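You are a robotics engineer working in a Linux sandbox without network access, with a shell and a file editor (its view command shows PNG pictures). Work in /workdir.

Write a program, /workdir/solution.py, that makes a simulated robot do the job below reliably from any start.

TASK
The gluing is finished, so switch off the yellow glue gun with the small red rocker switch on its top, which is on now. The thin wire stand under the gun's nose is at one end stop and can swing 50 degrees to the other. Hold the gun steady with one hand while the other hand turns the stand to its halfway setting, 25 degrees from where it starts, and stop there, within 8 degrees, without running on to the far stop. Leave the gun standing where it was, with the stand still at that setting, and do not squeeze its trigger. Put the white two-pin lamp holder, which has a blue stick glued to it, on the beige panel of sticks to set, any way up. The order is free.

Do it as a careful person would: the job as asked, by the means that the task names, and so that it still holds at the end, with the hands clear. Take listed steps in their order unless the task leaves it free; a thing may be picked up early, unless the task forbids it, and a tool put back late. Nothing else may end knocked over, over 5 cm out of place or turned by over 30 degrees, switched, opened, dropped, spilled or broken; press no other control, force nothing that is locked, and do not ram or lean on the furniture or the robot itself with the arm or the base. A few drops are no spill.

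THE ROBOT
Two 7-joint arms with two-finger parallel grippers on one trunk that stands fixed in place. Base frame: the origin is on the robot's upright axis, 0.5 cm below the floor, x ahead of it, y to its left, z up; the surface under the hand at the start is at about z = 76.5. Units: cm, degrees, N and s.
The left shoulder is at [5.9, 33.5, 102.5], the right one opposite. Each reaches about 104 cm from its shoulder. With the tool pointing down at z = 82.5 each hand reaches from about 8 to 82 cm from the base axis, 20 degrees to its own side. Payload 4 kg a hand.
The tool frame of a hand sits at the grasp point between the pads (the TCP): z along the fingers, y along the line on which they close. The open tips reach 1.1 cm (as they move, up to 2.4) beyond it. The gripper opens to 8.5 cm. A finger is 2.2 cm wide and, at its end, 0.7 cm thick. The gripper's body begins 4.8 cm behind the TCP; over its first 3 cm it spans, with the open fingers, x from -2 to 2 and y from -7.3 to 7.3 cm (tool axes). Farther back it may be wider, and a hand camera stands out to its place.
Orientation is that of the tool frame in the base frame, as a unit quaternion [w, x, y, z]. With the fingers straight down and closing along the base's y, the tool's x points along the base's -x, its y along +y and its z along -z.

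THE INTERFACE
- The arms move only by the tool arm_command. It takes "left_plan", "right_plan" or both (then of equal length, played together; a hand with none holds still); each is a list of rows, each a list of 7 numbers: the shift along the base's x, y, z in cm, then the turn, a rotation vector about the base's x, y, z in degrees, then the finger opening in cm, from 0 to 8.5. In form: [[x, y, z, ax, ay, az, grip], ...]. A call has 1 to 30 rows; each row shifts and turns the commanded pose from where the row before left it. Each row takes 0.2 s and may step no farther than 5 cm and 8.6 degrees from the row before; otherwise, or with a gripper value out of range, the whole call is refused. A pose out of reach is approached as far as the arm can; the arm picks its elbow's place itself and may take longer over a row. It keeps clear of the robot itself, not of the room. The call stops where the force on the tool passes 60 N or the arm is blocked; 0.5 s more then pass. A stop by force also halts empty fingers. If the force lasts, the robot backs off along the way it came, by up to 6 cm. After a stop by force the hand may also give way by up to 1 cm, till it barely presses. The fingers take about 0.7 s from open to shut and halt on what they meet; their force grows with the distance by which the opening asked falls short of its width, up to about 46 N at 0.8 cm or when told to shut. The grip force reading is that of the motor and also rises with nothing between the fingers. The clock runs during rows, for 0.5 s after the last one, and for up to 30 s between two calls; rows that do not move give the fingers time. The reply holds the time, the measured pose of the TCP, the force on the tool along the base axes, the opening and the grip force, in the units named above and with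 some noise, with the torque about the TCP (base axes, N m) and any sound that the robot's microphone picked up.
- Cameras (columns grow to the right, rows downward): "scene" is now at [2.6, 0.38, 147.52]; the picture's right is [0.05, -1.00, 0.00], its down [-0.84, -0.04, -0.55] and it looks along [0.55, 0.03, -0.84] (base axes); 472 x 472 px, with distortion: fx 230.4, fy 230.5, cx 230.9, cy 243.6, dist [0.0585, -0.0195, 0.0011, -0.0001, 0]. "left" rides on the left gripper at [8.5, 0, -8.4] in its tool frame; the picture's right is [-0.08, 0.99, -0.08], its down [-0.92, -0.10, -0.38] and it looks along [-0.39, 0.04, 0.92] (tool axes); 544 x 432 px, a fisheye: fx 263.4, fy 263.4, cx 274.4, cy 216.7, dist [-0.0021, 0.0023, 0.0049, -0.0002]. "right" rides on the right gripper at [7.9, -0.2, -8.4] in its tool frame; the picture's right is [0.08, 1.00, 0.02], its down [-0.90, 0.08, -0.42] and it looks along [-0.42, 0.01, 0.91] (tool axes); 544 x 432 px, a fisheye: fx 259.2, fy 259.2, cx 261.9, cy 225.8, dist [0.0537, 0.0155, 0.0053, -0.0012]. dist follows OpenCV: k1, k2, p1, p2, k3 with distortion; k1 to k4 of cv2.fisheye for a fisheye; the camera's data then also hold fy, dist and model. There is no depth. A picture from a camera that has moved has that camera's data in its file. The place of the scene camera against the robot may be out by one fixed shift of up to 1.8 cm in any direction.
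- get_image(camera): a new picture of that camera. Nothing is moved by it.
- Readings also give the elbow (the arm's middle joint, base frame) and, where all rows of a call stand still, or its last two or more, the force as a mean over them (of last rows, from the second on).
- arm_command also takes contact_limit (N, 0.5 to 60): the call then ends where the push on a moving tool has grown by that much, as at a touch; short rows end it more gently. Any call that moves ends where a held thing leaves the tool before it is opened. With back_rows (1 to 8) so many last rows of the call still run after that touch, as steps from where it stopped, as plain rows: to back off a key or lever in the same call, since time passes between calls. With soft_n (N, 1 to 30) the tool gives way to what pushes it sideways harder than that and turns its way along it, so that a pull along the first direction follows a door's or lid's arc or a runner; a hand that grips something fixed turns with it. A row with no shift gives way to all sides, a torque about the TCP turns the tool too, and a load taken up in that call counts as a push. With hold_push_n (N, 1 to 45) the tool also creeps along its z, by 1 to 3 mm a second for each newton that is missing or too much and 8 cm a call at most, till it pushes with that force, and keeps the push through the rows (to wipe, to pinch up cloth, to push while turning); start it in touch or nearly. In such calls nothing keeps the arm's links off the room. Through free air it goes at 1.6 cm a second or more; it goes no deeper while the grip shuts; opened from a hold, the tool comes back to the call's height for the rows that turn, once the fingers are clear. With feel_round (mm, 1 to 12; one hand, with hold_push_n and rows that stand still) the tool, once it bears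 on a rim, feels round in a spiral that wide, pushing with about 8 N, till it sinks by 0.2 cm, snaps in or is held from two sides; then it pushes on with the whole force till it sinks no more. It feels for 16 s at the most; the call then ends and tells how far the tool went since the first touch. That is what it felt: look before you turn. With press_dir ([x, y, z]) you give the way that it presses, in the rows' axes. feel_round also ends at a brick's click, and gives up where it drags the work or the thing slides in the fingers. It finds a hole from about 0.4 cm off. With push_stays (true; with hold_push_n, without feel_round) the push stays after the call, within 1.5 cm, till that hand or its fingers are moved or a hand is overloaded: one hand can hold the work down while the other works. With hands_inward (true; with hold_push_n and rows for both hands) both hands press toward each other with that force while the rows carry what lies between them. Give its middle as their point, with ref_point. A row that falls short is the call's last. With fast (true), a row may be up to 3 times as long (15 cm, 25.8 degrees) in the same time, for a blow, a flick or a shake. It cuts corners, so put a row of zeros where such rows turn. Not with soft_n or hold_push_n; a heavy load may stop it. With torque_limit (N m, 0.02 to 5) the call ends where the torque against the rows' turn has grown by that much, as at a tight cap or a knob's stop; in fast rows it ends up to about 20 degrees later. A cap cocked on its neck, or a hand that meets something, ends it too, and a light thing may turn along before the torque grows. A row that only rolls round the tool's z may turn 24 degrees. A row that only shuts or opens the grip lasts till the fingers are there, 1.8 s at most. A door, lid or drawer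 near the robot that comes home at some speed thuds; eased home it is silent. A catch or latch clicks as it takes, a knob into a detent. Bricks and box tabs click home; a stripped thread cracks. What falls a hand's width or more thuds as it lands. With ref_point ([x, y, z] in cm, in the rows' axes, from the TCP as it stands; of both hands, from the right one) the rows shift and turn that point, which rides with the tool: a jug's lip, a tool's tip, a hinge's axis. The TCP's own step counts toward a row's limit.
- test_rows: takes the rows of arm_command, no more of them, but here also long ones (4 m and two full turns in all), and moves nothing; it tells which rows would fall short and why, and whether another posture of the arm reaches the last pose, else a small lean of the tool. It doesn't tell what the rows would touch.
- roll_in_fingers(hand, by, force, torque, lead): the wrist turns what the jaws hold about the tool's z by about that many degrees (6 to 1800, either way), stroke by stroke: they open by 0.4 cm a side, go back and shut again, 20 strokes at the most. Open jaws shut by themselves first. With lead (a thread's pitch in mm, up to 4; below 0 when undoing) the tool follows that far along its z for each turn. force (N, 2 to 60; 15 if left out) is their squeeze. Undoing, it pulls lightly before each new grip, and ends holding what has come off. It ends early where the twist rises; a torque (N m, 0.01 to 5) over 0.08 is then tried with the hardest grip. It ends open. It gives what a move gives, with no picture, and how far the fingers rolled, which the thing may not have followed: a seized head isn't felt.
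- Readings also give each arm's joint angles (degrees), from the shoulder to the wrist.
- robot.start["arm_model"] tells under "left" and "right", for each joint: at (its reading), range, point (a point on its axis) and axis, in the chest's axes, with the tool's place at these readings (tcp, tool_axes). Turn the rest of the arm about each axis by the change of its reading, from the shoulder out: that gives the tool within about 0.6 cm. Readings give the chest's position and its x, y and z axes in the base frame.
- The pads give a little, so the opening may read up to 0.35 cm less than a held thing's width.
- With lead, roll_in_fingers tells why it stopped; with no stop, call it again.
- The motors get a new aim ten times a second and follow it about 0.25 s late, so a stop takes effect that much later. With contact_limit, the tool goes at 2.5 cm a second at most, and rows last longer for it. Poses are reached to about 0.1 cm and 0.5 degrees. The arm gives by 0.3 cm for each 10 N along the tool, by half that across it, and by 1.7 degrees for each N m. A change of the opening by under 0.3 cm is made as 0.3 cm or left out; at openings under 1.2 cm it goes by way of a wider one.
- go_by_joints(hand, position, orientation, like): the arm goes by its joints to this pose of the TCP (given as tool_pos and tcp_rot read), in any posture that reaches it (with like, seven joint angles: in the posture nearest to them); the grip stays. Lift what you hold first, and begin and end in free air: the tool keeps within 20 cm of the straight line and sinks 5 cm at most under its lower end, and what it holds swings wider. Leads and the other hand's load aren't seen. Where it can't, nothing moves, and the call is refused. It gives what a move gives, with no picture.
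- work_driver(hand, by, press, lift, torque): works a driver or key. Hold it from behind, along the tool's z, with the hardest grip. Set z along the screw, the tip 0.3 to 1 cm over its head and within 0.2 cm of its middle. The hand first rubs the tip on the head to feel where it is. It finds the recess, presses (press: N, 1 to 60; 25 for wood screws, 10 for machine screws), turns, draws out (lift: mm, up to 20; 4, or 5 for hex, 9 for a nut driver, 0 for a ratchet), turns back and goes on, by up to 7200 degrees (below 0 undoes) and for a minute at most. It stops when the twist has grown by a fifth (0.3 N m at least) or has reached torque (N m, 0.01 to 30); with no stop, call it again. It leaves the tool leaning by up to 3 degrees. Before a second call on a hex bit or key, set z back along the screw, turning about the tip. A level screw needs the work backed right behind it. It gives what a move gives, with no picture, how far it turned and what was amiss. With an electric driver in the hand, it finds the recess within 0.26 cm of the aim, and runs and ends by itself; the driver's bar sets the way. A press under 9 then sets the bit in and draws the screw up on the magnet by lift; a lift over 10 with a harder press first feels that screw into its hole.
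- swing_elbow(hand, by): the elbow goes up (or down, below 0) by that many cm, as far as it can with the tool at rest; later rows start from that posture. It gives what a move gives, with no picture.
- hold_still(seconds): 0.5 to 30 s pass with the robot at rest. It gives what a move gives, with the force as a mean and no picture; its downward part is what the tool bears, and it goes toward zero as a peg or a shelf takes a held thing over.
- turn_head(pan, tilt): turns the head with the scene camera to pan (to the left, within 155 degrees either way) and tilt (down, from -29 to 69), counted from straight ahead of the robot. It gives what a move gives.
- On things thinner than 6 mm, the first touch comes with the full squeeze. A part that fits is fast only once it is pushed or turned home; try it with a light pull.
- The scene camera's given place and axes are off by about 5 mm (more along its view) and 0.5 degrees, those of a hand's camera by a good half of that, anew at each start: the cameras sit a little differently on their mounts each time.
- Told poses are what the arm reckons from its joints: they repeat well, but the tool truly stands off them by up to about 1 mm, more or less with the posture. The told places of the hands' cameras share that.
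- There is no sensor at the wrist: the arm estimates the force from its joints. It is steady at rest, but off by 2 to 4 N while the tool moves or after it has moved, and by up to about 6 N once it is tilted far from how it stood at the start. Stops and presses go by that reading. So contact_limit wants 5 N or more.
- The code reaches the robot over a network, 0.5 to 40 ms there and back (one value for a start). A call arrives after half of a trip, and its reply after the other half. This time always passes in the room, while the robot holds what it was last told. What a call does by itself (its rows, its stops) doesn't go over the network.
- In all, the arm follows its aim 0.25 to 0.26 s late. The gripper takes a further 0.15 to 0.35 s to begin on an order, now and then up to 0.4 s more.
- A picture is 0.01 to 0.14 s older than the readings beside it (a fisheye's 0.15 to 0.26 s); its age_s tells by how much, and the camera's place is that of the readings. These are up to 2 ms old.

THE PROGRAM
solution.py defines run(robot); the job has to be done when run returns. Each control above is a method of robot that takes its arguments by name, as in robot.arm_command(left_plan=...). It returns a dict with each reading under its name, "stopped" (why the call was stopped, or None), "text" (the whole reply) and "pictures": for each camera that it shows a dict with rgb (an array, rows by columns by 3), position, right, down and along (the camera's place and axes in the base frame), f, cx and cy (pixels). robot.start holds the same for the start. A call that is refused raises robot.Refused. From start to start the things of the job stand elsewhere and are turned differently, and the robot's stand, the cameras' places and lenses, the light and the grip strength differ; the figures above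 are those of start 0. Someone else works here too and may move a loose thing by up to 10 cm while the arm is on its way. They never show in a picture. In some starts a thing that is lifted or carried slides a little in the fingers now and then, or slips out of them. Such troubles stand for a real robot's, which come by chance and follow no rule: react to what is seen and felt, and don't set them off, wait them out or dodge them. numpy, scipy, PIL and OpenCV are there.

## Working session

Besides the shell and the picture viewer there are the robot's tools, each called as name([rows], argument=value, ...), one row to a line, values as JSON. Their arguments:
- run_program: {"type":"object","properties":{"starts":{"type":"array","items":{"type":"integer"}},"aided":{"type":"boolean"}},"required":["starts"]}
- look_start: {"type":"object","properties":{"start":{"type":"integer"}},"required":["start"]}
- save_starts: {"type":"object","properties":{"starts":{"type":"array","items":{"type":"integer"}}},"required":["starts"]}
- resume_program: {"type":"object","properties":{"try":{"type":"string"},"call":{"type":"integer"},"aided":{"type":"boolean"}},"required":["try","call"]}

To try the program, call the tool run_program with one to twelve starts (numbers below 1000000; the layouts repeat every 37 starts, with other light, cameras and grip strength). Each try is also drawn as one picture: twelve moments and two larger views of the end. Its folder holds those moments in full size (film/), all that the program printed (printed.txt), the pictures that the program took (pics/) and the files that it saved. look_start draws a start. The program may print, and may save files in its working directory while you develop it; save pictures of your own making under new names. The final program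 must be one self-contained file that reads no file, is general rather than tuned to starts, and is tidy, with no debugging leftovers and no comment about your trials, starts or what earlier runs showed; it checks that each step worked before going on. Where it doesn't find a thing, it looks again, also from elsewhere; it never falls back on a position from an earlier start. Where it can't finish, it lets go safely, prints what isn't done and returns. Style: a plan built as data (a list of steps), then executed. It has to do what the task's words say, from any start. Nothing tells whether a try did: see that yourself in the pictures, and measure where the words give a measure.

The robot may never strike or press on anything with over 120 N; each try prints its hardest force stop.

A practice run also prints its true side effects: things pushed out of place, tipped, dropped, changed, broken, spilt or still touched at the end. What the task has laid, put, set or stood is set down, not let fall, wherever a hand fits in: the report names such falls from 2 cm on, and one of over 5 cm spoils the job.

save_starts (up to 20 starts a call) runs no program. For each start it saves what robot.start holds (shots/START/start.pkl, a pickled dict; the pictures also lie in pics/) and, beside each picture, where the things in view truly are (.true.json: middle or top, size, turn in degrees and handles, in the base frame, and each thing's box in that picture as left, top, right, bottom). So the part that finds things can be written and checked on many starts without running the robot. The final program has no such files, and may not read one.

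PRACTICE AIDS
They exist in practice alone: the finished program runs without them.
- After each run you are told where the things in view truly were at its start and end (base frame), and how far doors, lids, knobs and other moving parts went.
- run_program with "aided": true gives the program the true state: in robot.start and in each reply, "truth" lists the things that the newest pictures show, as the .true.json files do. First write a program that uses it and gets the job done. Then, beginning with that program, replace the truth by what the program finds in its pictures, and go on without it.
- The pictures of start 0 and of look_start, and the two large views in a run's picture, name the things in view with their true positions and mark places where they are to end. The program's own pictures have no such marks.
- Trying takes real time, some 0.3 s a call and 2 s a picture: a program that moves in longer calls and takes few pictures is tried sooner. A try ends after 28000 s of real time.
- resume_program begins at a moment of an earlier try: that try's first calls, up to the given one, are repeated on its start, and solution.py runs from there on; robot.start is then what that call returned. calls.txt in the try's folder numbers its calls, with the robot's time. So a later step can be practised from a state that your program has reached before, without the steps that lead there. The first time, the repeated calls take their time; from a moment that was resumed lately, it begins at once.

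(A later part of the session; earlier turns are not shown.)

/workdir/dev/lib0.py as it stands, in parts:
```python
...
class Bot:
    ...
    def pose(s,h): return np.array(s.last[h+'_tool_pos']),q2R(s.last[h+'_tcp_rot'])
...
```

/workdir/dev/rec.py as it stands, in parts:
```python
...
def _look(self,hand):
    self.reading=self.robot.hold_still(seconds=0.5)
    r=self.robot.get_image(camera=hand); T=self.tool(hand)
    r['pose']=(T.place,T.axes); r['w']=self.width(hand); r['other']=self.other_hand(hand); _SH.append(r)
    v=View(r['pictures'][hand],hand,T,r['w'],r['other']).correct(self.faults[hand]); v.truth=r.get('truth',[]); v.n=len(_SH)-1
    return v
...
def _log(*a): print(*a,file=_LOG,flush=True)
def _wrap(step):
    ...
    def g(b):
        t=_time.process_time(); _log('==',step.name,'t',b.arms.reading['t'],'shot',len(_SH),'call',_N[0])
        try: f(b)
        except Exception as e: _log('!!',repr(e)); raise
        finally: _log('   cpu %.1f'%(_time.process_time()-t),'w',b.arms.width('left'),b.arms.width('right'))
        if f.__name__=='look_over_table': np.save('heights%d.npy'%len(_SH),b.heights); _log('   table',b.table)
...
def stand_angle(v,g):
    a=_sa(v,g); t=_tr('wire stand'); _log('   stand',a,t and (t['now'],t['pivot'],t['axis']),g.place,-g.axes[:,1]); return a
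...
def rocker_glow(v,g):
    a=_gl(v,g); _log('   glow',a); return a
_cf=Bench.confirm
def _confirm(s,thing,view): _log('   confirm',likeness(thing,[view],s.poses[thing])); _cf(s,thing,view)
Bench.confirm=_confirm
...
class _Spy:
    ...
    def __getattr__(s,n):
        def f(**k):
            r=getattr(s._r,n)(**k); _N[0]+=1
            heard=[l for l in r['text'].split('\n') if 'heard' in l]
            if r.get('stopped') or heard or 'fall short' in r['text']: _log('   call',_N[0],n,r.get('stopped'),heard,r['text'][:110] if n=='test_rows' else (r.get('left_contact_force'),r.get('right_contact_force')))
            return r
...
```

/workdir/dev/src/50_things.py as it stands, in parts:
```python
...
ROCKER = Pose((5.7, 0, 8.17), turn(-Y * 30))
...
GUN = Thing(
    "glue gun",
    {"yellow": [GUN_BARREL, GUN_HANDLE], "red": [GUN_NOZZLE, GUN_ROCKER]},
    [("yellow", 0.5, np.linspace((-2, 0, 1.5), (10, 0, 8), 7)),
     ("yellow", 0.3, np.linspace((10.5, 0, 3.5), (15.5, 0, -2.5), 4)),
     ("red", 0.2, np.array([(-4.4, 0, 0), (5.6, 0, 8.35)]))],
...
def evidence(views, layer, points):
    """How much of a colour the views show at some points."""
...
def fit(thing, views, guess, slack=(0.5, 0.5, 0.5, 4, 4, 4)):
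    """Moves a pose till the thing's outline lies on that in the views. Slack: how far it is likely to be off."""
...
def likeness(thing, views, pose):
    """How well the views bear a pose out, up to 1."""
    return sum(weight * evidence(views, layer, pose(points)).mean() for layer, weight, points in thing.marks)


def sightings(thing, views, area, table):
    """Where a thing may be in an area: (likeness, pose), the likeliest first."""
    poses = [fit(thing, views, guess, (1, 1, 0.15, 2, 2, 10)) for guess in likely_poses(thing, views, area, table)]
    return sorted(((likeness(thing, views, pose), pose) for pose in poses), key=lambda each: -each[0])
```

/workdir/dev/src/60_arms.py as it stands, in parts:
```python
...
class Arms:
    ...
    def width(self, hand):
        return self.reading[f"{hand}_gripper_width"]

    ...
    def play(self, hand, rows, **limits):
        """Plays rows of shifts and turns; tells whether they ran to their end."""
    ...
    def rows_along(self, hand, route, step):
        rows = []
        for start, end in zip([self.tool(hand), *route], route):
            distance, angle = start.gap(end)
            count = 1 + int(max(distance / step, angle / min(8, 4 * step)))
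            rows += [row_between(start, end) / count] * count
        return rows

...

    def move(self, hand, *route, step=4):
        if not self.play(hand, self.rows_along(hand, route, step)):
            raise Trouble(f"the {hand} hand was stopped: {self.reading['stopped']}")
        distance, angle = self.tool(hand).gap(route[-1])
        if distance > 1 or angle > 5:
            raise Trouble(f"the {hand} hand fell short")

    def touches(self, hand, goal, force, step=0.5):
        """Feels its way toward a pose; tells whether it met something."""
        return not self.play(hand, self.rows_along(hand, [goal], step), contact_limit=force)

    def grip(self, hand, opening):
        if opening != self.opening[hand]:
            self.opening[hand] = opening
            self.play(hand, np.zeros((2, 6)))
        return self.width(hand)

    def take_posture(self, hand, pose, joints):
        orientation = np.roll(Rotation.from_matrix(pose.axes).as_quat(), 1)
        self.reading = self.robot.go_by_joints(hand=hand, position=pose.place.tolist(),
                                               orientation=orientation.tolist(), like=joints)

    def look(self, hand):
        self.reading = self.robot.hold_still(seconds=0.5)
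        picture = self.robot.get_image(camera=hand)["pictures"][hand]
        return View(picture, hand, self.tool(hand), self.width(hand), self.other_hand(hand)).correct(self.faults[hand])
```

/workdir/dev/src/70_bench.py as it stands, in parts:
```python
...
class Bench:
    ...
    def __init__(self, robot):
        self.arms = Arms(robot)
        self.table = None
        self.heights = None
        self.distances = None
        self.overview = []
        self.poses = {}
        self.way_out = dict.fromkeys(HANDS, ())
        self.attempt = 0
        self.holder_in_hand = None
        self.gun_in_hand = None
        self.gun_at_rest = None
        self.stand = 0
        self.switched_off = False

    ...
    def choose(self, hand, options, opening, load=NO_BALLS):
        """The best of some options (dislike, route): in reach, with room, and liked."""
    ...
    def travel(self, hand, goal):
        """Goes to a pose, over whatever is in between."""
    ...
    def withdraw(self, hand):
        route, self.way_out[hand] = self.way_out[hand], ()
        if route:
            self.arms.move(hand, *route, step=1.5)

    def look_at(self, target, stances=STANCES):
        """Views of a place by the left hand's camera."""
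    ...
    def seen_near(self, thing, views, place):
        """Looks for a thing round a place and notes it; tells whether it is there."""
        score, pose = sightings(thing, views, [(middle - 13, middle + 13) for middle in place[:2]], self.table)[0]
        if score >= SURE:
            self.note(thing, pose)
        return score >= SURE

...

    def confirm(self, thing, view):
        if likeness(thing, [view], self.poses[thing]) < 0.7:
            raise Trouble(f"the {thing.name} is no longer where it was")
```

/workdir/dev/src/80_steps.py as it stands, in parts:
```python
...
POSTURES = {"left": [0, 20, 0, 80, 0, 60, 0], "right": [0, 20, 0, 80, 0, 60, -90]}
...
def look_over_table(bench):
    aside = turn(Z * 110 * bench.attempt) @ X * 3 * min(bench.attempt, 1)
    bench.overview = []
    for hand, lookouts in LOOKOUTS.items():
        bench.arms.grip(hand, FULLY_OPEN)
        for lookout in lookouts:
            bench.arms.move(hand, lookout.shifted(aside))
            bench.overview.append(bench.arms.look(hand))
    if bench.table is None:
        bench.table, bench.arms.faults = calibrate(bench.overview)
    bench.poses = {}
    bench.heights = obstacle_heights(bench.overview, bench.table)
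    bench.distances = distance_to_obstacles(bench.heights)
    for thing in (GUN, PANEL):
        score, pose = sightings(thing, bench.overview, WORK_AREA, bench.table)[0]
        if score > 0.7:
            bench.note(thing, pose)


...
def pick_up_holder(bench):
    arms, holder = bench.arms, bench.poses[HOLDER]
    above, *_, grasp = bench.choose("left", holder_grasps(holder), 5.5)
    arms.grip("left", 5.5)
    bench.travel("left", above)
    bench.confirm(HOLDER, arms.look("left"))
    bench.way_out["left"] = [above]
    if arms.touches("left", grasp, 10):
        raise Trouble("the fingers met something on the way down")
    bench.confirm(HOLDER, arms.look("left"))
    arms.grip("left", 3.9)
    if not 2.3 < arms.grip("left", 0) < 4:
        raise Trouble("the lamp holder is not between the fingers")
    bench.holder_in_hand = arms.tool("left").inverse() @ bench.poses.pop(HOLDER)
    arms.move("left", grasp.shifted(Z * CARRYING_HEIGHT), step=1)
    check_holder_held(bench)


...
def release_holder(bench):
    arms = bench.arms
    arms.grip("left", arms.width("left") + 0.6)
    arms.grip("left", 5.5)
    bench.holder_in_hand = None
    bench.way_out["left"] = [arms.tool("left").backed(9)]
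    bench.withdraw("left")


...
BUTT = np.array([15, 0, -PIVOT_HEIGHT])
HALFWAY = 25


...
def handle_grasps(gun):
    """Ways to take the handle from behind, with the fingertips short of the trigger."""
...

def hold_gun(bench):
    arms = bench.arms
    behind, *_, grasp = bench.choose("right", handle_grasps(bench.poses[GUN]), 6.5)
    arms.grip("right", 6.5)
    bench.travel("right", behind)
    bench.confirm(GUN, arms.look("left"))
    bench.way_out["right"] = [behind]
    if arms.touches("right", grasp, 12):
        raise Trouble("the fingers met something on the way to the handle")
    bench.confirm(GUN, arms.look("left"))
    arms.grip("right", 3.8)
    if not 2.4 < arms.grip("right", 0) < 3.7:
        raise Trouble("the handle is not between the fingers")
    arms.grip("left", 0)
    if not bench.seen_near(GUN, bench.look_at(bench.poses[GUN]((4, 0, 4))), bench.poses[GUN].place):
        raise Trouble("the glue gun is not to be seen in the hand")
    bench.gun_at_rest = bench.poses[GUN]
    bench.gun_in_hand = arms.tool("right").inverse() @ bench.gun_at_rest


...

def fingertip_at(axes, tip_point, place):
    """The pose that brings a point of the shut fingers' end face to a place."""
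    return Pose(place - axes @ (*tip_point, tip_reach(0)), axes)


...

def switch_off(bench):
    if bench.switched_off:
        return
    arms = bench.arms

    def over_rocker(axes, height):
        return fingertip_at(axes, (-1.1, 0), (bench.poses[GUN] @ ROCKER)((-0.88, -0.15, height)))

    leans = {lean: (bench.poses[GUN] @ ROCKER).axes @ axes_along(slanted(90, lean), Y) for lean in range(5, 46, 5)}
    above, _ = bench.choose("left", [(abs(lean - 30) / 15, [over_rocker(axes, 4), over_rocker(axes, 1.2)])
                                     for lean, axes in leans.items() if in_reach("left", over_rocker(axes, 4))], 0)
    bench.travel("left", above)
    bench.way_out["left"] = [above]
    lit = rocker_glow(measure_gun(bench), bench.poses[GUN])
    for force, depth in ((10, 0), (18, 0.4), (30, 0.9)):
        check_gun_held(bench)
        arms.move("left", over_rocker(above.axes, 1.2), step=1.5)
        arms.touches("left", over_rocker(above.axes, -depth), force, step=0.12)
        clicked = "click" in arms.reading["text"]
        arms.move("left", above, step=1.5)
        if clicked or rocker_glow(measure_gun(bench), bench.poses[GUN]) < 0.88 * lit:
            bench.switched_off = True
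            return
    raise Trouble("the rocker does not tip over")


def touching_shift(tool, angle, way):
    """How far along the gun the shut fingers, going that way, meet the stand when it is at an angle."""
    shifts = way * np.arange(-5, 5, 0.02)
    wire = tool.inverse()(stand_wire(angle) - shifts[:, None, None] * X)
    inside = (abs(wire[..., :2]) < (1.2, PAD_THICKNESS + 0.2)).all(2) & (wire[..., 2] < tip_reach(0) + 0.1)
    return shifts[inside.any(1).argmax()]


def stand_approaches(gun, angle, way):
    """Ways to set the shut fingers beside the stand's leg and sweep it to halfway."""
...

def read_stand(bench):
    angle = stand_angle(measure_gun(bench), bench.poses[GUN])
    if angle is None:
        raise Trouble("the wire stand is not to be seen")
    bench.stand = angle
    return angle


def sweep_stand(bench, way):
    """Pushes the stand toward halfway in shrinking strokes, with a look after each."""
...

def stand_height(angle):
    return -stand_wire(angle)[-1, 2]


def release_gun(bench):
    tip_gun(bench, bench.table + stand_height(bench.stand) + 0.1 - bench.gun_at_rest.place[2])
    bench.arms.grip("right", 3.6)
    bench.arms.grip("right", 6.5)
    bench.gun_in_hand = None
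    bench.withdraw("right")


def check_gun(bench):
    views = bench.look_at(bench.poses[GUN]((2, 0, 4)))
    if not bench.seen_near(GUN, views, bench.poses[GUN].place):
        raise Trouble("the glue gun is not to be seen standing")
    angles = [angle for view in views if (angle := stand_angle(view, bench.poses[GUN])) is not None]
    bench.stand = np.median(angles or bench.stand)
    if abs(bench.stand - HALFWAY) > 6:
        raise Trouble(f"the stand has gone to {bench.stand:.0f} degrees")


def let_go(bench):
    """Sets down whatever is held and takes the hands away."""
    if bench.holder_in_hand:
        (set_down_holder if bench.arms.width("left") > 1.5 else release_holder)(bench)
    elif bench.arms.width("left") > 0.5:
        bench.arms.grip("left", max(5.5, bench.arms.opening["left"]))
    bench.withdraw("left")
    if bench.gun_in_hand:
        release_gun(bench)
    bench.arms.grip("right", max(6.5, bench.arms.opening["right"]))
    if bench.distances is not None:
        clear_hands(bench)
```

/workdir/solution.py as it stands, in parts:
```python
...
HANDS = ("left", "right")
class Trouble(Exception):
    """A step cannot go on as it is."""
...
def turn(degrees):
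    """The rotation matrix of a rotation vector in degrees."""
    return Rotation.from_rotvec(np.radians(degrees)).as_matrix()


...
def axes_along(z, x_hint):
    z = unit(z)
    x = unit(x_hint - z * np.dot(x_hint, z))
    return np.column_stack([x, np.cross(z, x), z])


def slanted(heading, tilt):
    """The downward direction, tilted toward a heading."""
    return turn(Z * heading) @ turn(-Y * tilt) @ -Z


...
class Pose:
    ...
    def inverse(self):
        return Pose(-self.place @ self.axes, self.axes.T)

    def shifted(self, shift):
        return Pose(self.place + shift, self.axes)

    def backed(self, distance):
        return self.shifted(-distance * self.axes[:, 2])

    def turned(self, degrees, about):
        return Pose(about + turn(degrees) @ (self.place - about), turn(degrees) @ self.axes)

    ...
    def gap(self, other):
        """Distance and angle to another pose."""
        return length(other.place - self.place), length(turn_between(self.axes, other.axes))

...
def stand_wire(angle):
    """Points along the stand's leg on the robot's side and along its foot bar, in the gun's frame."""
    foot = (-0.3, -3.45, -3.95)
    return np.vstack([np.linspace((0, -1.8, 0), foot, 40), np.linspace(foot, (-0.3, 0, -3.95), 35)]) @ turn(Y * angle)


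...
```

resume_program(try="012_start7", call=331, aided=true)

```text
start 7: the program ran to its end; ended at 417 s after 16 calls; force stops 0; side effects: gun is still touched; picture: runs/017_start7/film.png
truly, at the start (base frame, cm): glue gun middle [83.4, -13.0, 80.0], turned 77.0 degrees; wire stand middle [84.9, -6.6, 77.4], turned to 0.0 degrees (shut 0.0, open 50.0); lamp holder middle [78.1, 11.3, 78.9], turned 170.0 degrees; stick panel middle [45.4, -11.2, 76.4], turned 107.0 degrees; bead jar lid middle [60.6, 10.0, 85.1], turned 30.0 degrees; stick lamp shade middle [54.0, 28.1, 80.6], turned -138.0 degrees; bead jar middle [60.6, 10.0, 80.8], turned 30.0 degrees; lid middle [64.4, -6.7, 97.2], turned 45.0 degrees; popsicle stick middle [60.3, 3.5, 76.3], turned -161.0 degrees; water bottle middle [64.6, -6.4, 86.9], turned 45.0 degrees; popsicle stick middle [62.4, -1.6, 76.3], turned 152.0 degrees; popsicle stick middle [51.8, -18.8, 76.3], turned 20.0 degrees; square-ended popsicle stick middle [78.5, 12.9, 79.0], turned 4.0 degrees; hot glue stick middle [58.1, -28.8, 77.1], turned -96.0 degrees; wooden peg middle [47.5, -42.2, 76.7], turned -80.0 degrees; hot glue stick middle [59.7, -29.1, 77.1], turned -94.0 degrees
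truly, at the end (base frame, cm): glue gun switch middle [83.9, -12.6, 88.4], turned to -10.0 degrees (shut -10.0, open 10.0); glue gun middle [83.5, -13.2, 80.0], turned 76.0 degrees; wire stand middle [85.1, -6.8, 77.4], turned to 0.0 degrees (shut 0.0, open 50.0); lamp holder middle [78.1, 11.3, 78.9], turned 170.0 degrees; stick panel middle [45.4, -11.2, 76.4], turned 107.0 degrees; glue gun trigger middle [83.4, -13.8, 81.5], turned to -0.0 degrees (shut 0.0, open 20.0); hot glue stick middle [82.8, -16.8, 88.4], turned 76.0 degrees; first table socket switch middle [93.0, -24.9, 79.9], turned to -10.0 degrees (shut -10.0, open 10.0); drip card middle [88.0, -7.3, 76.3], its own corners [[75.3, -5.2, 76.2], [81.8, -18.6, 76.2], [100.7, -9.5, 76.2], [94.3, 3.9, 76.2]], 100% lying open; second table socket switch middle [92.4, -32.4, 79.9], turned to -10.0 degrees (shut -10.0, open 10.0); popsicle stick middle [65.0, -15.3, 76.3], turned -54.0 degrees; lid middle [64.4, -6.7, 97.2], turned 45.0 degrees; hot glue stick middle [63.1, -29.2, 77.1], turned -94.0 degrees; water bottle middle [64.6, -6.4, 86.9], turned 45.0 degrees; third table socket switch middle [91.8, -39.9, 79.9], turned to -10.0 degrees (shut -10.0, open 10.0); hot glue stick middle [61.4, -29.5, 77.1], turned -96.0 degrees
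truly, parts that move: wire stand turns from 0 (shut) to 50 (open) degrees: 0 at the start, 0 to 0.4 on the way, 0 at the end; glue gun switch turns from -10 (shut) to 10 (open) degrees: 10 at the start, -10 to 10 on the way, -10 at the end; glue gun trigger turns from 0 (shut) to 20 (open) degrees: -0 at the start, -0 to -0 on the way, -0 at the end; first table socket switch turns from -10 (shut) to 10 (open) degrees: -10 at the start, -10 to -10 on the way, -10 at the end; second table socket switch turns from -10 (shut) to 10 (open) degrees: -10 at the start, -10 to -10 on the way, -10 at the end; third table socket switch turns from -10 (shut) to 10 (open) degrees: -10 at the start, -10 to -10 on the way, -10 at the end
s [ 0.63 -0.13  1.23] [0. 0. 0.] [-0.03  0.2  -0.05] [ 3.18 -1.77  0.3 ] False None 396.1
0.9 [ 0.59 -0.15  0.84] [-0.81  0.35  0.01] [-0.03  0.2  -0.05] [ 3.56 -1.61  0.44] False None 397.2
0.6 [ 0.58 -0.13  0.58] [-0.54  0.87  0.34] [-0.03  0.2  -0.05] [ 3.27 -1.62  0.14] False None 398.1
0.3 [ 0.67 -0.11  0.37] [0.35 1.67 2.98] [ 0.1  0.2 -0.1] [ 3.87 -2.39  0.58] False None 399.0
0.0 [ 0.67 -0.11  0.35] [0.2  0.81 4.99] [ 0.11  0.1  -0.13] [ 3.99 -2.41  0.16] False None 399.9
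-0.3 [ 0.69 -0.07  0.34] [0.04 0.01 7.24] [0.17 0.02 0.07] [ 4.43 -1.75 -0.18] False None 400.9
-0.6 [ 0.72 -0.02  0.31] [-0.35 -1.24  9.49] [ 0.25  0.08 -0.06] [ 4.37 -0.82 -0.23] False None 401.8
wait [ 0.73 -0.02  0.31] [-0.4  -1.24  9.4 ] [ 0.25  0.08 -0.06] [ 4.62 -0.94 -0.49] False None 404.3
back 1.8 [ 0.62 -0.12  1.17] [-0.51  1.13  1.37] [-0.21  0.12  0.1 ] [ 2.49 -2.64  0.32] False None 405.4
1.2 [ 0.63 -0.12  1.18] [-0.52  1.    1.49] [-0.21  0.12  0.1 ] [ 2.4  -2.37  0.5 ] False None 406.1
one call -0.9 [ 0.77 -0.01  0.28] [-0.98 -2.57 11.88] [ 0.49 -0.01 -0.16] [ 4.41 -0.64 -0.7 ] False None 409.4
back 2.1 [ 0.48 -0.12  1.2 ] [-0.77  0.63  0.23] [-0.1   0.14  0.08] [ 3.16 -2.94  0.5 ] False None 410.5
1.2 [-0.59 -0.17  1.18] [-1.48  0.63  0.64] [-0.1   0.14  0.08] [ 3.29 -3.14  0.65] False None 411.9
one call -1.8 [-0.62 -0.06  0.3 ] [-0.22  1.15  2.94] [ 0.51 -0.18  0.27] [ 3.86 -3.76  0.07] True stopped in row 16 (left hand): the force on the tool changed by as much as was asked; the commanded pose now lies on the row's line, as far along as the tool got 415.7
2 [-0.42 -0.22  2.04] [-0.68  0.02  0.28] [-0.27 -0.1  -0.35] [ 3.   -3.76  0.22] False None 417.1
```

```bash
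cd /workdir/dev
python - <<'E'
import re
def sub(f,a,b):
    s=open(f).read(); assert s.count(a)==1,(f,a,s.count(a)); open(f,'w').write(s.replace(a,b))
def between(f,a,b,new):
    s=open(f).read(); i=s.index(a); j=s.index(b,i); open(f,'w').write(s[:i]+new+s[j:])
open('ed.py','w').write('''def sub(f,a,b):
    s=open(f).read(); assert s.count(a)==1,(f,a,s.count(a)); open(f,'w').write(s.replace(a,b))
def between(f,a,b,new):
    s=open(f).read(); i=s.index(a); j=s.index(b,i); open(f,'w').write(s[:i]+new+s[j:])
''')
A='src/60_arms.py'; B='src/70_bench.py'; S='src/80_steps.py'; T='src/50_things.py'
between(A,'    def move(','    def touches','''    def is_at(self, hand, pose):
        distance, angle = self.tool(hand).gap(pose)
        return distance < 0.6 and angle < 4

    def move(self, hand, *route, step=4):
        for left_to_go in (route, route[-1:]):
            if not self.play(hand, self.rows_along(hand, left_to_go, step)):
                raise Trouble(f"the {hand} hand was stopped: {self.reading['stopped']}")
            if self.is_at(hand, route[-1]):
                return
        raise Trouble(f"the {hand} hand fell short")

    def approach(self, hand, goal):
        """Closes in on a thing, ready to stop at a touch."""
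        if self.touches(hand, goal, 8) and self.touches(hand, goal, 8) or not self.is_at(hand, goal):
            raise Trouble(f"the {hand} hand met something on its way")

''')
sub(T,'def sightings(','''def borne_out(thing, views, pose):
    """Whether a thing is at a pose, as far as the hands let the views show it."""
    in_sight = sum(weight * evidence(views, "usable", pose(points)).mean() for _, weight, points in thing.marks
                   if weight > 0)
    return likeness(thing, views, pose) >= 0.7 * in_sight


def sightings(''')
sub(B,'''    def confirm(self, thing, view):
        if likeness(thing, [view], self.poses[thing]) < 0.7:
''','''    def confirm(self, thing, *views):
        if not borne_out(thing, views, self.poses[thing]):
''')
sub(B,'self.gun_at_rest = None','self.gun_upright = None')
sub(S,'bench.arms.move(hand, lookout.shifted(aside))','bench.arms.take_posture(hand, lookout.shifted(aside), POSTURES[hand])')
sub(S,'''    if arms.touches("left", grasp, 10):
        raise Trouble("the fingers met something on the way down")
''','''    arms.approach("left", grasp)
''')
between(S,'def hold_gun','def fingertip_at','''def stand_height(angle):
    return -stand_wire(angle)[-1, 2]


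def tipped(gun, rise):
    """The gun tipped about the butt of its handle, so that the stand's pivot rises by that much."""
    return gun @ Pose().turned(Y * np.degrees(rise / BUTT[0]), BUTT)


def read_stand(bench, views):
    angles = [angle for view in views if (angle := stand_angle(view, bench.poses[GUN])) is not None]
    if not angles:
        raise Trouble("the wire stand is not to be seen")
    bench.stand = np.median(angles)


def held_gun(bench):
    """The gun's pose, going by the hand that holds it."""
    if bench.arms.width("right") < 2.2:
        raise Trouble("the glue gun has slipped out")
    bench.poses[GUN] = bench.arms.tool("right") @ bench.gun_in_hand
    return bench.poses[GUN]


def measure_held_gun(bench):
    views = bench.look_at(held_gun(bench)(GUN_MIDDLE))
    bench.poses[GUN] = fit(GUN, views, held_gun(bench))
    bench.confirm(GUN, *views)
    bench.gun_in_hand = bench.arms.tool("right").inverse() @ bench.poses[GUN]
    read_stand(bench, views)


def hold_gun(bench):
    arms = bench.arms
    behind, *_, grasp = bench.choose("right", handle_grasps(bench.poses[GUN]), 6.5)
    arms.grip("left", 0)
    arms.grip("right", 6.5)
    bench.travel("right", behind)
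    bench.confirm(GUN, arms.look("left"))
    bench.way_out["right"] = [behind]
    arms.approach("right", grasp)
    bench.confirm(GUN, arms.look("left"))
    arms.grip("right", 3.8)
    if not 2.4 < arms.grip("right", 0) < 3.7:
        raise Trouble("the handle is not between the fingers")
    bench.gun_in_hand = arms.tool("right").inverse() @ bench.poses[GUN]
    measure_held_gun(bench)
    bench.gun_upright = tipped(held_gun(bench), stand_height(0) - stand_height(bench.stand))


def tip_gun(bench, rise):
    bench.arms.move("right", tipped(bench.gun_upright, rise) @ bench.gun_in_hand.inverse(), step=0.12)
    held_gun(bench)


''')
between(S,'def switch_off','def touching_shift','''def rocker_presses(rocker):
    """Ways to bring the shut fingers over the rocker's raised end, sloping as the rocker does when it is off."""
    for lean in range(5, 46, 5):
        axes = rocker.axes @ turn(-Y * 8) @ axes_along(slanted(90, lean), Y)
        ready = fingertip_at(axes, (-1.1, 0), rocker((-0.55, -0.15, 1.3)))
        yield abs(lean - 25) / 15, [ready.backed(6), ready.backed(6), ready]


def switch_off(bench):
    if bench.switched_off:
        return
    arms = bench.arms
    for force in (12, 18, 28, 42):
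        rocker = held_gun(bench) @ ROCKER
        above, *_, ready = bench.choose("left", rocker_presses(rocker), 0)
        bench.travel("left", above)
        bench.way_out["left"] = [ready, above]
        lit = rocker_glow(arms.look("left"), held_gun(bench))
        arms.approach("left", ready)
        arms.touches("left", ready.shifted(-rocker.axes[:, 2] * (1 + force / 6)), force, step=0.2)
        clicked = "click" in arms.reading["text"]
        bench.withdraw("left")
        dimmed = rocker_glow(arms.look("left"), held_gun(bench)) < 0.88 * lit
        if clicked or dimmed:
            bench.switched_off = True
            return
        measure_held_gun(bench)
    raise Trouble("the rocker does not tip over")


''')
between(S,'def read_stand(bench):','def let_go','''def sweep_stand(bench):
    """Pushes the stand toward halfway in shrinking strokes, with a look after each."""
    arms, way = bench.arms, np.sign(HALFWAY - bench.stand)
    above, *_, ready, _ = bench.choose("left", stand_approaches(held_gun(bench), bench.stand, way), 0)
    tool = held_gun(bench).inverse() @ ready
    bench.travel("left", above)
    bench.way_out["left"] = [above]
    arms.approach("left", ready)
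    bench.way_out["left"] = [ready, above]
    give = 0
    for _ in range(8):
        to_go = HALFWAY - bench.stand
        if way * to_go < 1.5:
            break
        stroke = touching_shift(tool, bench.stand + to_go * (1 if abs(to_go) < 8 else 0.6), way)
        arms.touches("left", held_gun(bench) @ tool.shifted(X * (stroke + give)), 20, step=0.2)
        arms.move("left", ready, step=1)
        view = arms.look("left")
        held_gun(bench)
        bench.confirm(GUN, view)
        read_stand(bench, [view])
        give += np.clip(stroke - touching_shift(tool, bench.stand, way), -0.4, 0.4)
    bench.withdraw("left")


def turn_stand(bench):
    for _ in range(5):
        tip_gun(bench, NOSE_LIFT)
        measure_held_gun(bench)
        if abs(bench.stand - HALFWAY) <= 3.5:
            return
        tip_gun(bench, NOSE_LIFT)
        sweep_stand(bench)
    raise Trouble(f"the stand stays at {bench.stand:.0f} degrees")


def release_gun(bench):
    if bench.gun_upright and bench.arms.width("right") > 2.2:
        tip_gun(bench, stand_height(bench.stand) - stand_height(0))
    bench.gun_upright = None
    bench.arms.loosen("right", 6.5)
    bench.withdraw("right")


def check_gun(bench):
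    views = bench.look_at(bench.poses[GUN](GUN_MIDDLE))
    if not bench.seen_near(GUN, views, bench.poses[GUN].place):
        raise Trouble("the glue gun is not to be seen standing")
    read_stand(bench, views)
    if abs(bench.stand - HALFWAY) > 6:
        raise Trouble(f"the stand has gone to {bench.stand:.0f} degrees")


''')
sub(S,'HALFWAY = 25\n','GUN_MIDDLE = (3, 0, 4)\nNOSE_LIFT = 0.6     # the stand\'s foot sticks to the table while it bears the nose\nHALFWAY = 25\n')
sub(S,'''    elif bench.arms.width("left") > 0.5:
        bench.arms.grip("left", max(5.5, bench.arms.opening["left"]))
    bench.withdraw("left")
    if bench.gun_in_hand:
        release_gun(bench)
    bench.arms.grip("right", max(6.5, bench.arms.opening["right"]))
''','''    elif bench.arms.width("left") > 0.1:
        bench.arms.loosen("left", 5.5)
    bench.withdraw("left")
    release_gun(bench)
''')
sub(S,'''    arms.grip("left", arms.width("left") + 0.6)
    arms.grip("left", 5.5)
''','''    arms.loosen("left", 5.5)
''')
sub(A,'    def take_posture','''    def loosen(self, hand, opening):
        """Opens shut fingers, by a crack first."""
        if self.opening[hand] < opening:
            self.grip(hand, min(opening, self.width(hand) + 0.6))
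            self.grip(hand, opening)

    def take_posture''')
sub('rec.py','''def _confirm(s,thing,view): _log('   confirm',likeness(thing,[view],s.poses[thing])); _cf(s,thing,view)''','''def _confirm(s,thing,*views):
    p=s.poses[thing]; _log('   confirm %.2f of %.2f'%(likeness(thing,views,p),sum(w*evidence(views,'usable',p(q)).mean() for _,w,q in thing.marks if w>0))); _cf(s,thing,*views)''')
sub('rec.py',"r['w']=self.width(hand);","r['w']=self.width(hand); r['reading']={k:v for k,v in self.reading.items() if k not in('pictures','truth','text')};")
sub('rec.py',"b.arms.width('left'),b.arms.width('right'))","b.arms.width('left'),b.arms.width('right'),*[np.round(b.arms.reading[h+'_joint angles']).astype(int) for h in HANDS])")
sub('rec.py',"r.get('stopped'),heard","str(r.get('stopped'))[:70],heard")
E
cat src/*.py rec.py > ../solution.py; python -c "import ast;ast.parse(open('../solution.py').read())"
```

```text
(no output)
```

run_program(starts=[7,2], aided=true)

```text
start 7: the program ran to its end; ended at 540 s after 414 calls; force stops 0; side effects: none; picture: runs/018_start7/film.png
truly, at the start (base frame, cm): glue gun middle [83.4, -13.0, 80.0], turned 77.0 degrees; wire stand middle [84.9, -6.6, 77.4], turned to 0.0 degrees (shut 0.0, open 50.0); lamp holder middle [78.1, 11.3, 78.9], turned 170.0 degrees; stick panel middle [45.4, -11.2, 76.4], turned 107.0 degrees; lid middle [68.2, -0.8, 97.2], turned -72.0 degrees; stick lamp shade middle [54.0, 28.1, 80.6], turned -138.0 degrees; water bottle middle [68.2, -0.9, 86.8], turned -72.0 degrees; popsicle stick middle [60.3, 3.5, 76.3], turned -161.0 degrees; popsicle stick middle [62.4, -1.6, 76.3], turned 152.0 degrees; popsicle stick middle [51.8, -18.8, 76.3], turned 20.0 degrees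; square-ended popsicle stick middle [78.5, 12.9, 79.0], turned 4.0 degrees; hot glue stick middle [58.1, -28.8, 77.1], turned -96.0 degrees; wooden peg middle [47.5, -42.2, 76.7], turned -80.0 degrees; hot glue stick middle [59.7, -29.1, 77.1], turned -94.0 degrees; beige peg jaw middle [48.3, -41.8, 76.7], turned to -0.0 degrees (shut 0.0, open 19.0); popsicle stick middle [78.4, 7.5, 76.3], turned 170.0 degrees
truly, at the end (base frame, cm): glue gun switch middle [83.7, -12.0, 88.3], turned to -10.0 degrees (shut -10.0, open 10.0); glue gun middle [83.4, -12.8, 79.8], turned 76.0 degrees; wire stand middle [84.7, -7.6, 77.3], turned to 23.8 degrees (shut 0.0, open 50.0); lamp holder middle [44.7, -10.8, 79.3], turned 171.0 degrees; stick panel middle [45.3, -11.2, 76.4], turned 107.0 degrees; stick lamp shade middle [54.0, 28.1, 80.6], turned -138.0 degrees; wooden peg middle [57.4, -42.5, 76.7], turned -64.0 degrees; brown peg jaw middle [58.0, -41.9, 76.7], turned to -0.0 degrees (shut 0.0, open 19.0); beige peg jaw middle [48.3, -41.8, 76.7], turned to -0.0 degrees (shut 0.0, open 19.0); wooden peg middle [47.5, -42.2, 76.7], turned -80.0 degrees; hot glue stick middle [58.1, -28.8, 77.1], turned -96.0 degrees; hot glue stick middle [59.7, -29.1, 77.1], turned -94.0 degrees; hot glue stick middle [61.4, -29.5, 77.1], turned -96.0 degrees; hot glue stick middle [63.1, -29.2, 77.1], turned -94.0 degrees; refill tray middle [60.6, -29.2, 77.0], turned -95.0 degrees; popsicle stick middle [64.1, 43.3, 76.3], turned -85.0 degrees
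truly, parts that move: wire stand turns from 0 (shut) to 50 (open) degrees: 0 at the start, 0 to 23.8 on the way, 23.8 at the end; beige peg jaw turns from 0 (shut) to 19 (open) degrees: -0 at the start, -0 to -0 on the way, -0 at the end; brown peg jaw turns from 0 (shut) to 19 (open) degrees: -0 at the start, -0 to -0 on the way, -0 at the end; glue gun switch turns from -10 (shut) to 10 (open) degrees: 10 at the start, -10 to 10 on the way, -10 at the end; glue gun trigger turns from 0 (shut) to 20 (open) degrees: -0 at the start, -0 to -0 on the way, -0 at the end; first table socket switch turns from -10 (shut) to 10 (open) degrees: -10 at the start, -10 to -10 on the way, -10 at the end; second table socket switch turns from -10 (shut) to 10 (open) degrees: -10 at the start, -10 to -10 on the way, -10 at the end; third table socket switch turns from -10 (shut) to 10 (open) degrees: -10 at the start, -10 to -10 on the way, -10 at the end
Could not carry the lamp holder over the panel: the panel of sticks is no longer where it was.
Could not pick up the lamp holder: the lamp holder is no longer where it was.
Could not pick up the lamp holder: the lamp holder is no longer where it was.
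All done.

start 2: the program ran to its end; ended at 368 s after 302 calls; force stops 0; side effects: none; picture: runs/018_start2/film.png
truly, at the start (base frame, cm): glue gun middle [86.0, -8.1, 80.4], turned 87.0 degrees; wire stand middle [86.4, -1.5, 77.8], turned to 0.0 degrees (shut 0.0, open 50.0); lamp holder middle [78.2, 15.4, 79.3], turned 164.0 degrees; stick panel middle [48.2, -12.9, 76.8], turned 157.0 degrees; lid middle [46.4, -34.6, 97.6], turned 12.0 degrees; stick lamp shade middle [44.0, 27.7, 81.0], turned -26.0 degrees; water bottle middle [46.4, -34.6, 87.2], turned 12.0 degrees; popsicle stick middle [54.0, 1.4, 76.7], turned -146.0 degrees; popsicle stick middle [62.6, -13.0, 76.7], turned 62.0 degrees; popsicle stick middle [65.2, -3.5, 76.7], turned 146.0 degrees; hot glue stick middle [63.8, -28.1, 77.5], turned -86.0 degrees; hot glue stick middle [65.5, -28.1, 77.5], turned -84.0 degrees; refill tray middle [66.4, -28.0, 77.4], turned -85.0 degrees; hot glue stick middle [67.3, -28.1, 77.5], turned -86.0 degrees; popsicle stick middle [69.1, -18.0, 76.7], turned -14.0 degrees; hot glue stick middle [68.9, -27.6, 77.5], turned -84.0 degrees
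truly, at the end (base frame, cm): glue gun switch middle [86.5, -7.1, 88.7], turned to -10.0 degrees (shut -10.0, open 10.0); glue gun middle [86.4, -8.0, 80.2], turned 82.0 degrees; wire stand middle [87.1, -2.7, 77.7], turned to 25.1 degrees (shut 0.0, open 50.0); lamp holder middle [48.5, -13.0, 79.7], turned 165.0 degrees; stick panel middle [48.2, -12.9, 76.8], turned 157.0 degrees; lid middle [46.4, -34.6, 97.6], turned 12.0 degrees; water bottle middle [46.4, -34.6, 87.2], turned 12.0 degrees; stick lamp shade middle [44.0, 27.7, 81.0], turned -26.0 degrees; wooden peg middle [58.0, -46.5, 77.1], turned -80.0 degrees; beige peg jaw middle [58.7, -46.2, 77.1], turned to -0.0 degrees (shut 0.0, open 19.0); popsicle stick middle [56.2, 43.9, 76.7], turned -3.0 degrees; wooden peg middle [67.3, -46.9, 77.1], turned -104.0 degrees; brown peg jaw middle [68.2, -46.8, 77.1], turned to -0.0 degrees (shut 0.0, open 19.0); hot glue stick middle [63.8, -28.1, 77.5], turned -86.0 degrees; hot glue stick middle [65.5, -28.1, 77.5], turned -84.0 degrees; popsicle stick middle [58.4, 50.8, 76.7], turned -3.0 degrees
truly, parts that move: wire stand turns from 0 (shut) to 50 (open) degrees: 0 at the start, 0 to 25.1 on the way, 25.1 at the end; beige peg jaw turns from 0 (shut) to 19 (open) degrees: -0 at the start, -0 to -0 on the way, -0 at the end; brown peg jaw turns from 0 (shut) to 19 (open) degrees: -0 at the start, -0 to -0 on the way, -0 at the end; glue gun switch turns from -10 (shut) to 10 (open) degrees: 10 at the start, -10 to 10 on the way, -10 at the end; glue gun trigger turns from 0 (shut) to 20 (open) degrees: -0 at the start, -0 to -0 on the way, -0 at the end; first table socket switch turns from -10 (shut) to 10 (open) degrees: -10 at the start, -10 to -10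 on the way, -10 at the end; second table socket switch turns from -10 (shut) to 10 (open) degrees: -10 at the start, -10 to -10 on the way, -10 at the end; third table socket switch turns from -10 (shut) to 10 (open) degrees: -10 at the start, -10 to -10 on the way, -10 at the end
Could not carry the lamp holder over the panel: the panel of sticks is no longer where it was.
All done.
```

```bash
cd /workdir; cut -c1-190 runs/018_start7/log.txt
```

```text
== raise the hands t 0.0 shot 0 call 0
   cpu 0.0 w 8.51 8.51 [-26   2  -5  98 -24  60  26] [-37  24  -9  72 -31  86 -54]
== look for the lamp holder and the panel t 19.4 shot 0 call 4
   sight glue gun [0.93 0.77] [84.96 -6.77 80.  ] up [ 0.01 -0.02  1.  ]
   sight panel of sticks [0.93 0.93] [ 44.94 -10.87  76.2 ] up [0.04 0.05 1.  ]
   cpu 6.8 w 8.51 8.51 [-17   2   4  99 -25  60  27] [-36  24  -8  72 -32  87 -54]
   table 76.22096024213744
== look closely at the lamp holder t 49.2 shot 8 call 28
   sight lamp holder [0.77 0.68 0.68 0.66] [78.11 10.69 76.17] up [-0.01 -0.05  1.  ]
   sight lamp holder [0.98 0.82 0.74 0.72] [78.04 10.68 76.12] up [ 0.01 -0.04  1.  ]
   cpu 11.6 w 8.51 8.51 [ 20  39   6  91 -23  16  -1] [-36  24  -8  72 -32  87 -54]
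== pick up the lamp holder t 73.4 shot 11 call 43
   choose pick_up_holder dislike 3.45 crowd 0.05 [77.8  10.59 79.3 ] hd -30 tilt 12 top 10.9
   confirm 0.95 of 0.95
   confirm 0.48 of 0.65
   cpu 0.3 w 3.32 8.51 [14 66 -9 38  6 65 67] [-36  24  -8  72 -32  87 -54]
== carry the lamp holder over the panel t 92.9 shot 13 call 55
   choose carry_holder dislike 0.48 crowd 0.10 [ 44.54 -11.59  82.7 ] hd -29 tilt 12 top 6.5
   sight panel of sticks [0.8  0.76] [ 45.72 -11.52  76.18] up [-0.02  0.1   0.99]
!! Trouble('the panel of sticks is no longer where it was')
   cpu 3.0 w 3.32 8.51 [51 43 -1 87  8 39 28] [-36  24  -8  72 -32  87 -54]
   call 62 arm_command stopped in row 14 (left hand): the force on the tool changed by as muc [] ([0.9, -0.8, 0.6], [-2.8, -2.3, -1.3])
== look for the lamp holder and the panel t 115.3 shot 15 call 69
   sight glue gun [0.93 0.76] [84.93 -6.82 80.03] up [ 0.01 -0.03  1.  ]
   sight panel of sticks [0.82 0.82] [ 45.41 -10.68  76.79] up [-0.06 -0.07  1.  ]
   cpu 3.9 w 8.47 8.51 [-20   2   7  99 -27  63  32] [-34  21  -8  77 -32  84 -55]
   table 76.22096024213744
== look closely at the lamp holder t 146.6 shot 23 call 94
   sight lamp holder [0.88 0.68 0.67 0.67] [ 44.67 -11.37  76.49] up [ 0.   -0.02  1.  ]
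   sight lamp holder [0.97 0.68 0.66 0.66] [ 44.68 -11.44  76.55] up [ 0.01 -0.04  1.  ]
   cpu 10.3 w 8.47 8.51 [ -89  -32 -142  112   14   15  -78] [-34  21  -8  77 -32  84 -55]
== pick up the lamp holder t 168.2 shot 26 call 109
   choose pick_up_holder dislike 2.43 crowd 0.00 [ 44.68 -11.66  79.76] hd 0 tilt 0 top 11.5
   confirm 0.95 of 0.95
   confirm 0.45 of 0.65
!! Trouble('the lamp holder is no longer where it was')
   cpu 0.3 w 5.48 8.51 [-119  -55 -151   72  -27   60   56] [-34  21  -8  77 -32  84 -55]
== look for the lamp holder and the panel t 188.9 shot 28 call 123
   sight glue gun [0.92 0.77] [84.9  -6.79 80.08] up [ 0.   -0.03  1.  ]
   sight panel of sticks [0.84 0.84] [ 45.19 -11.61  76.16] up [ 0.04 -0.05  1.  ]
   cpu 4.2 w 8.47 8.51 [  2  -3  20 103 -22  59  24] [-39  24  -8  74 -32  89 -51]
   table 76.22096024213744
== look closely at the lamp holder t 224.7 shot 36 call 148
   sight lamp holder [0.88 0.69 0.67 0.66] [ 44.63 -11.43  76.53] up [ 0.   -0.05  1.  ]
   sight lamp holder [0.95 0.67 0.66 0.66] [ 44.69 -11.41  76.56] up [ 0.01 -0.04  1.  ]
   cpu 10.3 w 8.47 8.51 [  42   33  -35  112   79   45 -136] [-39  24  -8  74 -32  89 -51]
== pick up the lamp holder t 245.7 shot 39 call 163
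   choose pick_up_holder dislike 2.43 crowd 0.00 [ 44.69 -11.64  79.77] hd 0 tilt 0 top 11.6
   confirm 0.95 of 0.95
   confirm 0.45 of 0.65
!! Trouble('the lamp holder is no longer where it was')
   cpu 0.2 w 5.48 8.51 [ 23  69 -64  71  61  75   0] [-39  24  -8  74 -32  89 -51]
== look for the lamp holder and the panel t 265.4 shot 41 call 177
   sight glue gun [0.93 0.77] [84.94 -6.81 80.05] up [ 0.   -0.03  1.  ]
   sight panel of sticks [0.83 0.83] [ 45.15 -11.59  76.18] up [ 0.03 -0.05  1.  ]
   cpu 3.9 w 8.47 8.51 [-18   4  -1  96 -23  59  23] [-33  29  -4  65 -33  90 -54]
   table 76.22096024213744
== look closely at the lamp holder t 298.7 shot 49 call 202
   sight lamp holder [0.88 0.67 0.65 0.64] [ 44.63 -11.31  76.43] up [ 0. -0.  1.]
   sight lamp holder [0.96 0.66 0.66 0.62] [ 44.68 -11.42  76.51] up [ 0.01 -0.04  1.  ]
   cpu 10.5 w 8.47 8.51 [ -89  -32 -142  112   14   14  -78] [-33  29  -4  65 -33  90 -54]
== pick up the lamp holder t 320.1 shot 52 call 217
   choose pick_up_holder dislike 2.43 crowd 0.00 [ 44.68 -11.65  79.72] hd 0 tilt 0 top 11.5
   confirm 0.95 of 0.95
   confirm 0.50 of 0.65
   cpu 0.3 w 3.23 8.51 [-119  -52 -150   70  -26   65   56] [-33  29  -4  65 -33  90 -54]
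== carry the lamp holder over the panel t 339.3 shot 54 call 229
   cpu 0.0 w 3.23 8.51 [-119  -52 -150   70  -26   65   56] [-33  29  -4  65 -33  90 -54]
== set the lamp holder down on the panel t 339.3 shot 54 call 229
   call 230 arm_command stopped in row 16 (left hand): the force on the tool changed by as muc [] ([2.6, 0.3, 2.0], [-4.0, -2.0, -0.2])
   cpu 0.0 w 5.52 8.51 [-119  -49 -150   66  -24   72   54] [-33  29  -4  65 -33  90 -54]
== check that the lamp holder lies on the panel t 347.4 shot 54 call 233
   sight panel of sticks [0.84 0.84] [ 45.27 -10.92  76.75] up [-0.17  0.15  0.97]
   sight lamp holder [0.95 0.67 0.66 0.66] [ 44.68 -11.4   76.51] up [ 0.01 -0.03  1.  ]
   cpu 5.1 w 5.52 8.51 [ -90  -33 -144  110   13   16  -78] [-33  29  -4  65 -33  90 -54]
== look for the glue gun t 368.7 shot 57 call 252
   sight glue gun [0.93 0.77] [84.96 -6.82 79.97] up [ 0.01 -0.03  1.  ]
   sight panel of sticks [0.84 0.83] [ 45.15 -11.67  76.27] up [-0.03 -0.04  1.  ]
   cpu 5.2 w 8.51 8.51 [-17   2   4  99 -25  60  27] [-36  25  -8  72 -32  87 -54]
   table 76.22096024213744
== look closely at the glue gun t 405.2 shot 65 call 277
   sight glue gun [0.93 0.77] [84.96 -6.82 79.97] up [ 0.01 -0.03  1.  ]
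   sight glue gun [0.96 0.84] [84.93 -6.79 80.09] up [-0.   -0.03  1.  ]
   cpu 3.9 w 8.51 8.51 [ 37  57   3  42   9  48 -44] [-36  25  -8  72 -32  87 -54]
== hold the glue gun by its handle t 422.3 shot 68 call 292
   choose hold_gun dislike 0.50 crowd 0.07 [ 81.5  -20.29  80.61] hd 75 tilt 38 top 12.2
   confirm 0.95 of 0.95
   confirm 0.91 of 0.91
   confirm 0.90 of 0.91
   stand 1.0 (0.1, [85.0, -6.8, 80.2], [-0.97, 0.24, 0.03]) [84.96 -6.75 80.02] [-0.97  0.24  0.03]
   stand -2.0 (0.1, [85.0, -6.8, 80.2], [-0.97, 0.24, 0.03]) [84.96 -6.75 80.02] [-0.97  0.24  0.03]
   stand 0.5 (0.1, [85.0, -6.8, 80.2], [-0.97, 0.24, 0.03]) [84.96 -6.75 80.02] [-0.97  0.24  0.03]
   cpu 1.5 w 0.0 2.93 [ 34  54   2  43   8  49 -40] [ -6  75  -3  30 -36  71 -90]
== switch the glue gun off t 448.4 shot 73 call 319
   choose switch_off dislike 0.67 crowd 0.00 [83.95 -9.65 91.1 ] hd -56 tilt 48 top 18.9
   glow 0.9530339
   call 326 arm_command stopped in row 13 (left hand): the force on the tool changed by as muc ['heard: click'] ([2.6, -1.1, 0.7], [-3.9, -0.6, 0.4])
   glow 0.753555
   cpu 0.1 w 0.0 2.93 [  8  61 -29  48 -10  36  -6] [ -6  75  -3  30 -36  72 -90]
== turn the stand halfway t 461.4 shot 75 call 329
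   confirm 0.91 of 0.91
   stand 3.5 (0.0, [85.0, -7.1, 80.7], [-0.97, 0.25, 0.03]) [84.97 -6.96 80.56] [-0.97  0.25  0.03]
   stand -1.0 (0.0, [85.0, -7.1, 80.7], [-0.97, 0.25, 0.03]) [84.97 -6.96 80.56] [-0.97  0.25  0.03]
   stand 0.75 (0.0, [85.0, -7.1, 80.7], [-0.97, 0.25, 0.03]) [84.97 -6.96 80.56] [-0.97  0.25  0.03]
   choose sweep_stand dislike 0.67 crowd 0.08 [82.16 -4.79 79.49] hd -64 tilt 35 top 9.1
   confirm 0.65 of 0.65
   stand 7.0 (6.3, [85.0, -7.0, 80.7], [-0.97, 0.25, 0.03]) [85.   -6.96 80.53] [-0.97  0.25  0.03]
   confirm 0.65 of 0.65
   stand 20.25 (19.5, [85.0, -7.0, 80.8], [-0.97, 0.24, 0.03]) [84.93 -6.91 80.62] [-0.97  0.24  0.03]
   confirm 0.65 of 0.65
   stand 21.5 (20.4, [85.0, -7.0, 80.7], [-0.97, 0.24, 0.03]) [84.93 -6.94 80.59] [-0.97  0.24  0.03]
   confirm 0.65 of 0.65
   stand 24.75 (23.2, [85.0, -7.0, 80.7], [-0.97, 0.24, 0.03]) [84.94 -6.93 80.59] [-0.97  0.24  0.03]
   confirm 0.90 of 0.91
   stand 22.5 (23.2, [84.9, -7.0, 80.7], [-0.97, 0.24, 0.03]) [84.84 -6.95 80.61] [-0.97  0.25  0.04]
   stand 22.5 (23.2, [84.9, -7.0, 80.7], [-0.97, 0.24, 0.03]) [84.84 -6.95 80.61] [-0.97  0.25  0.04]
   stand 22.0 (23.2, [84.9, -7.0, 80.7], [-0.97, 0.24, 0.03]) [84.84 -6.95 80.61] [-0.97  0.25  0.04]
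   cpu 3.3 w 0.0 2.93 [ 34  54   4  42   6  50 -40] [ -7  76  -5  31 -38  71 -88]
== let go of the glue gun t 511.4 shot 85 call 383
   cpu 0.0 w 0.0 6.51 [ 34  54   4  42   6  50 -40] [-11  61  -4  48 -37  66 -85]
== check that the gun stands with its stand halfway t 519.0 shot 85 call 387
   sight glue gun [0.97 0.86] [84.93 -6.56 79.81] up [ 0.01 -0.    1.  ]
   stand 24.5 (23.8, [84.9, -6.6, 79.9], [-0.97, 0.24, 0.0]) [84.93 -6.56 79.81] [-0.97  0.23  0.  ]
   stand 22.0 (23.8, [84.9, -6.6, 79.9], [-0.97, 0.24, 0.0]) [84.93 -6.56 79.81] [-0.97  0.23  0.  ]
   stand 24.0 (23.8, [84.9, -6.6, 79.9], [-0.97, 0.24, 0.0]) [84.93 -6.56 79.81] [-0.97  0.23  0.  ]
   cpu 1.9 w 0.0 6.51 [ 34  54   4  44   5  48 -39] [-11  61  -4  48 -37  66 -85]
== take the hands away t 535.9 shot 88 call 406
   cpu 0.0 w 0.0 6.51 [-21   2   0  99 -24  60  27] [-35  25  -6  72 -32  87 -54]
```

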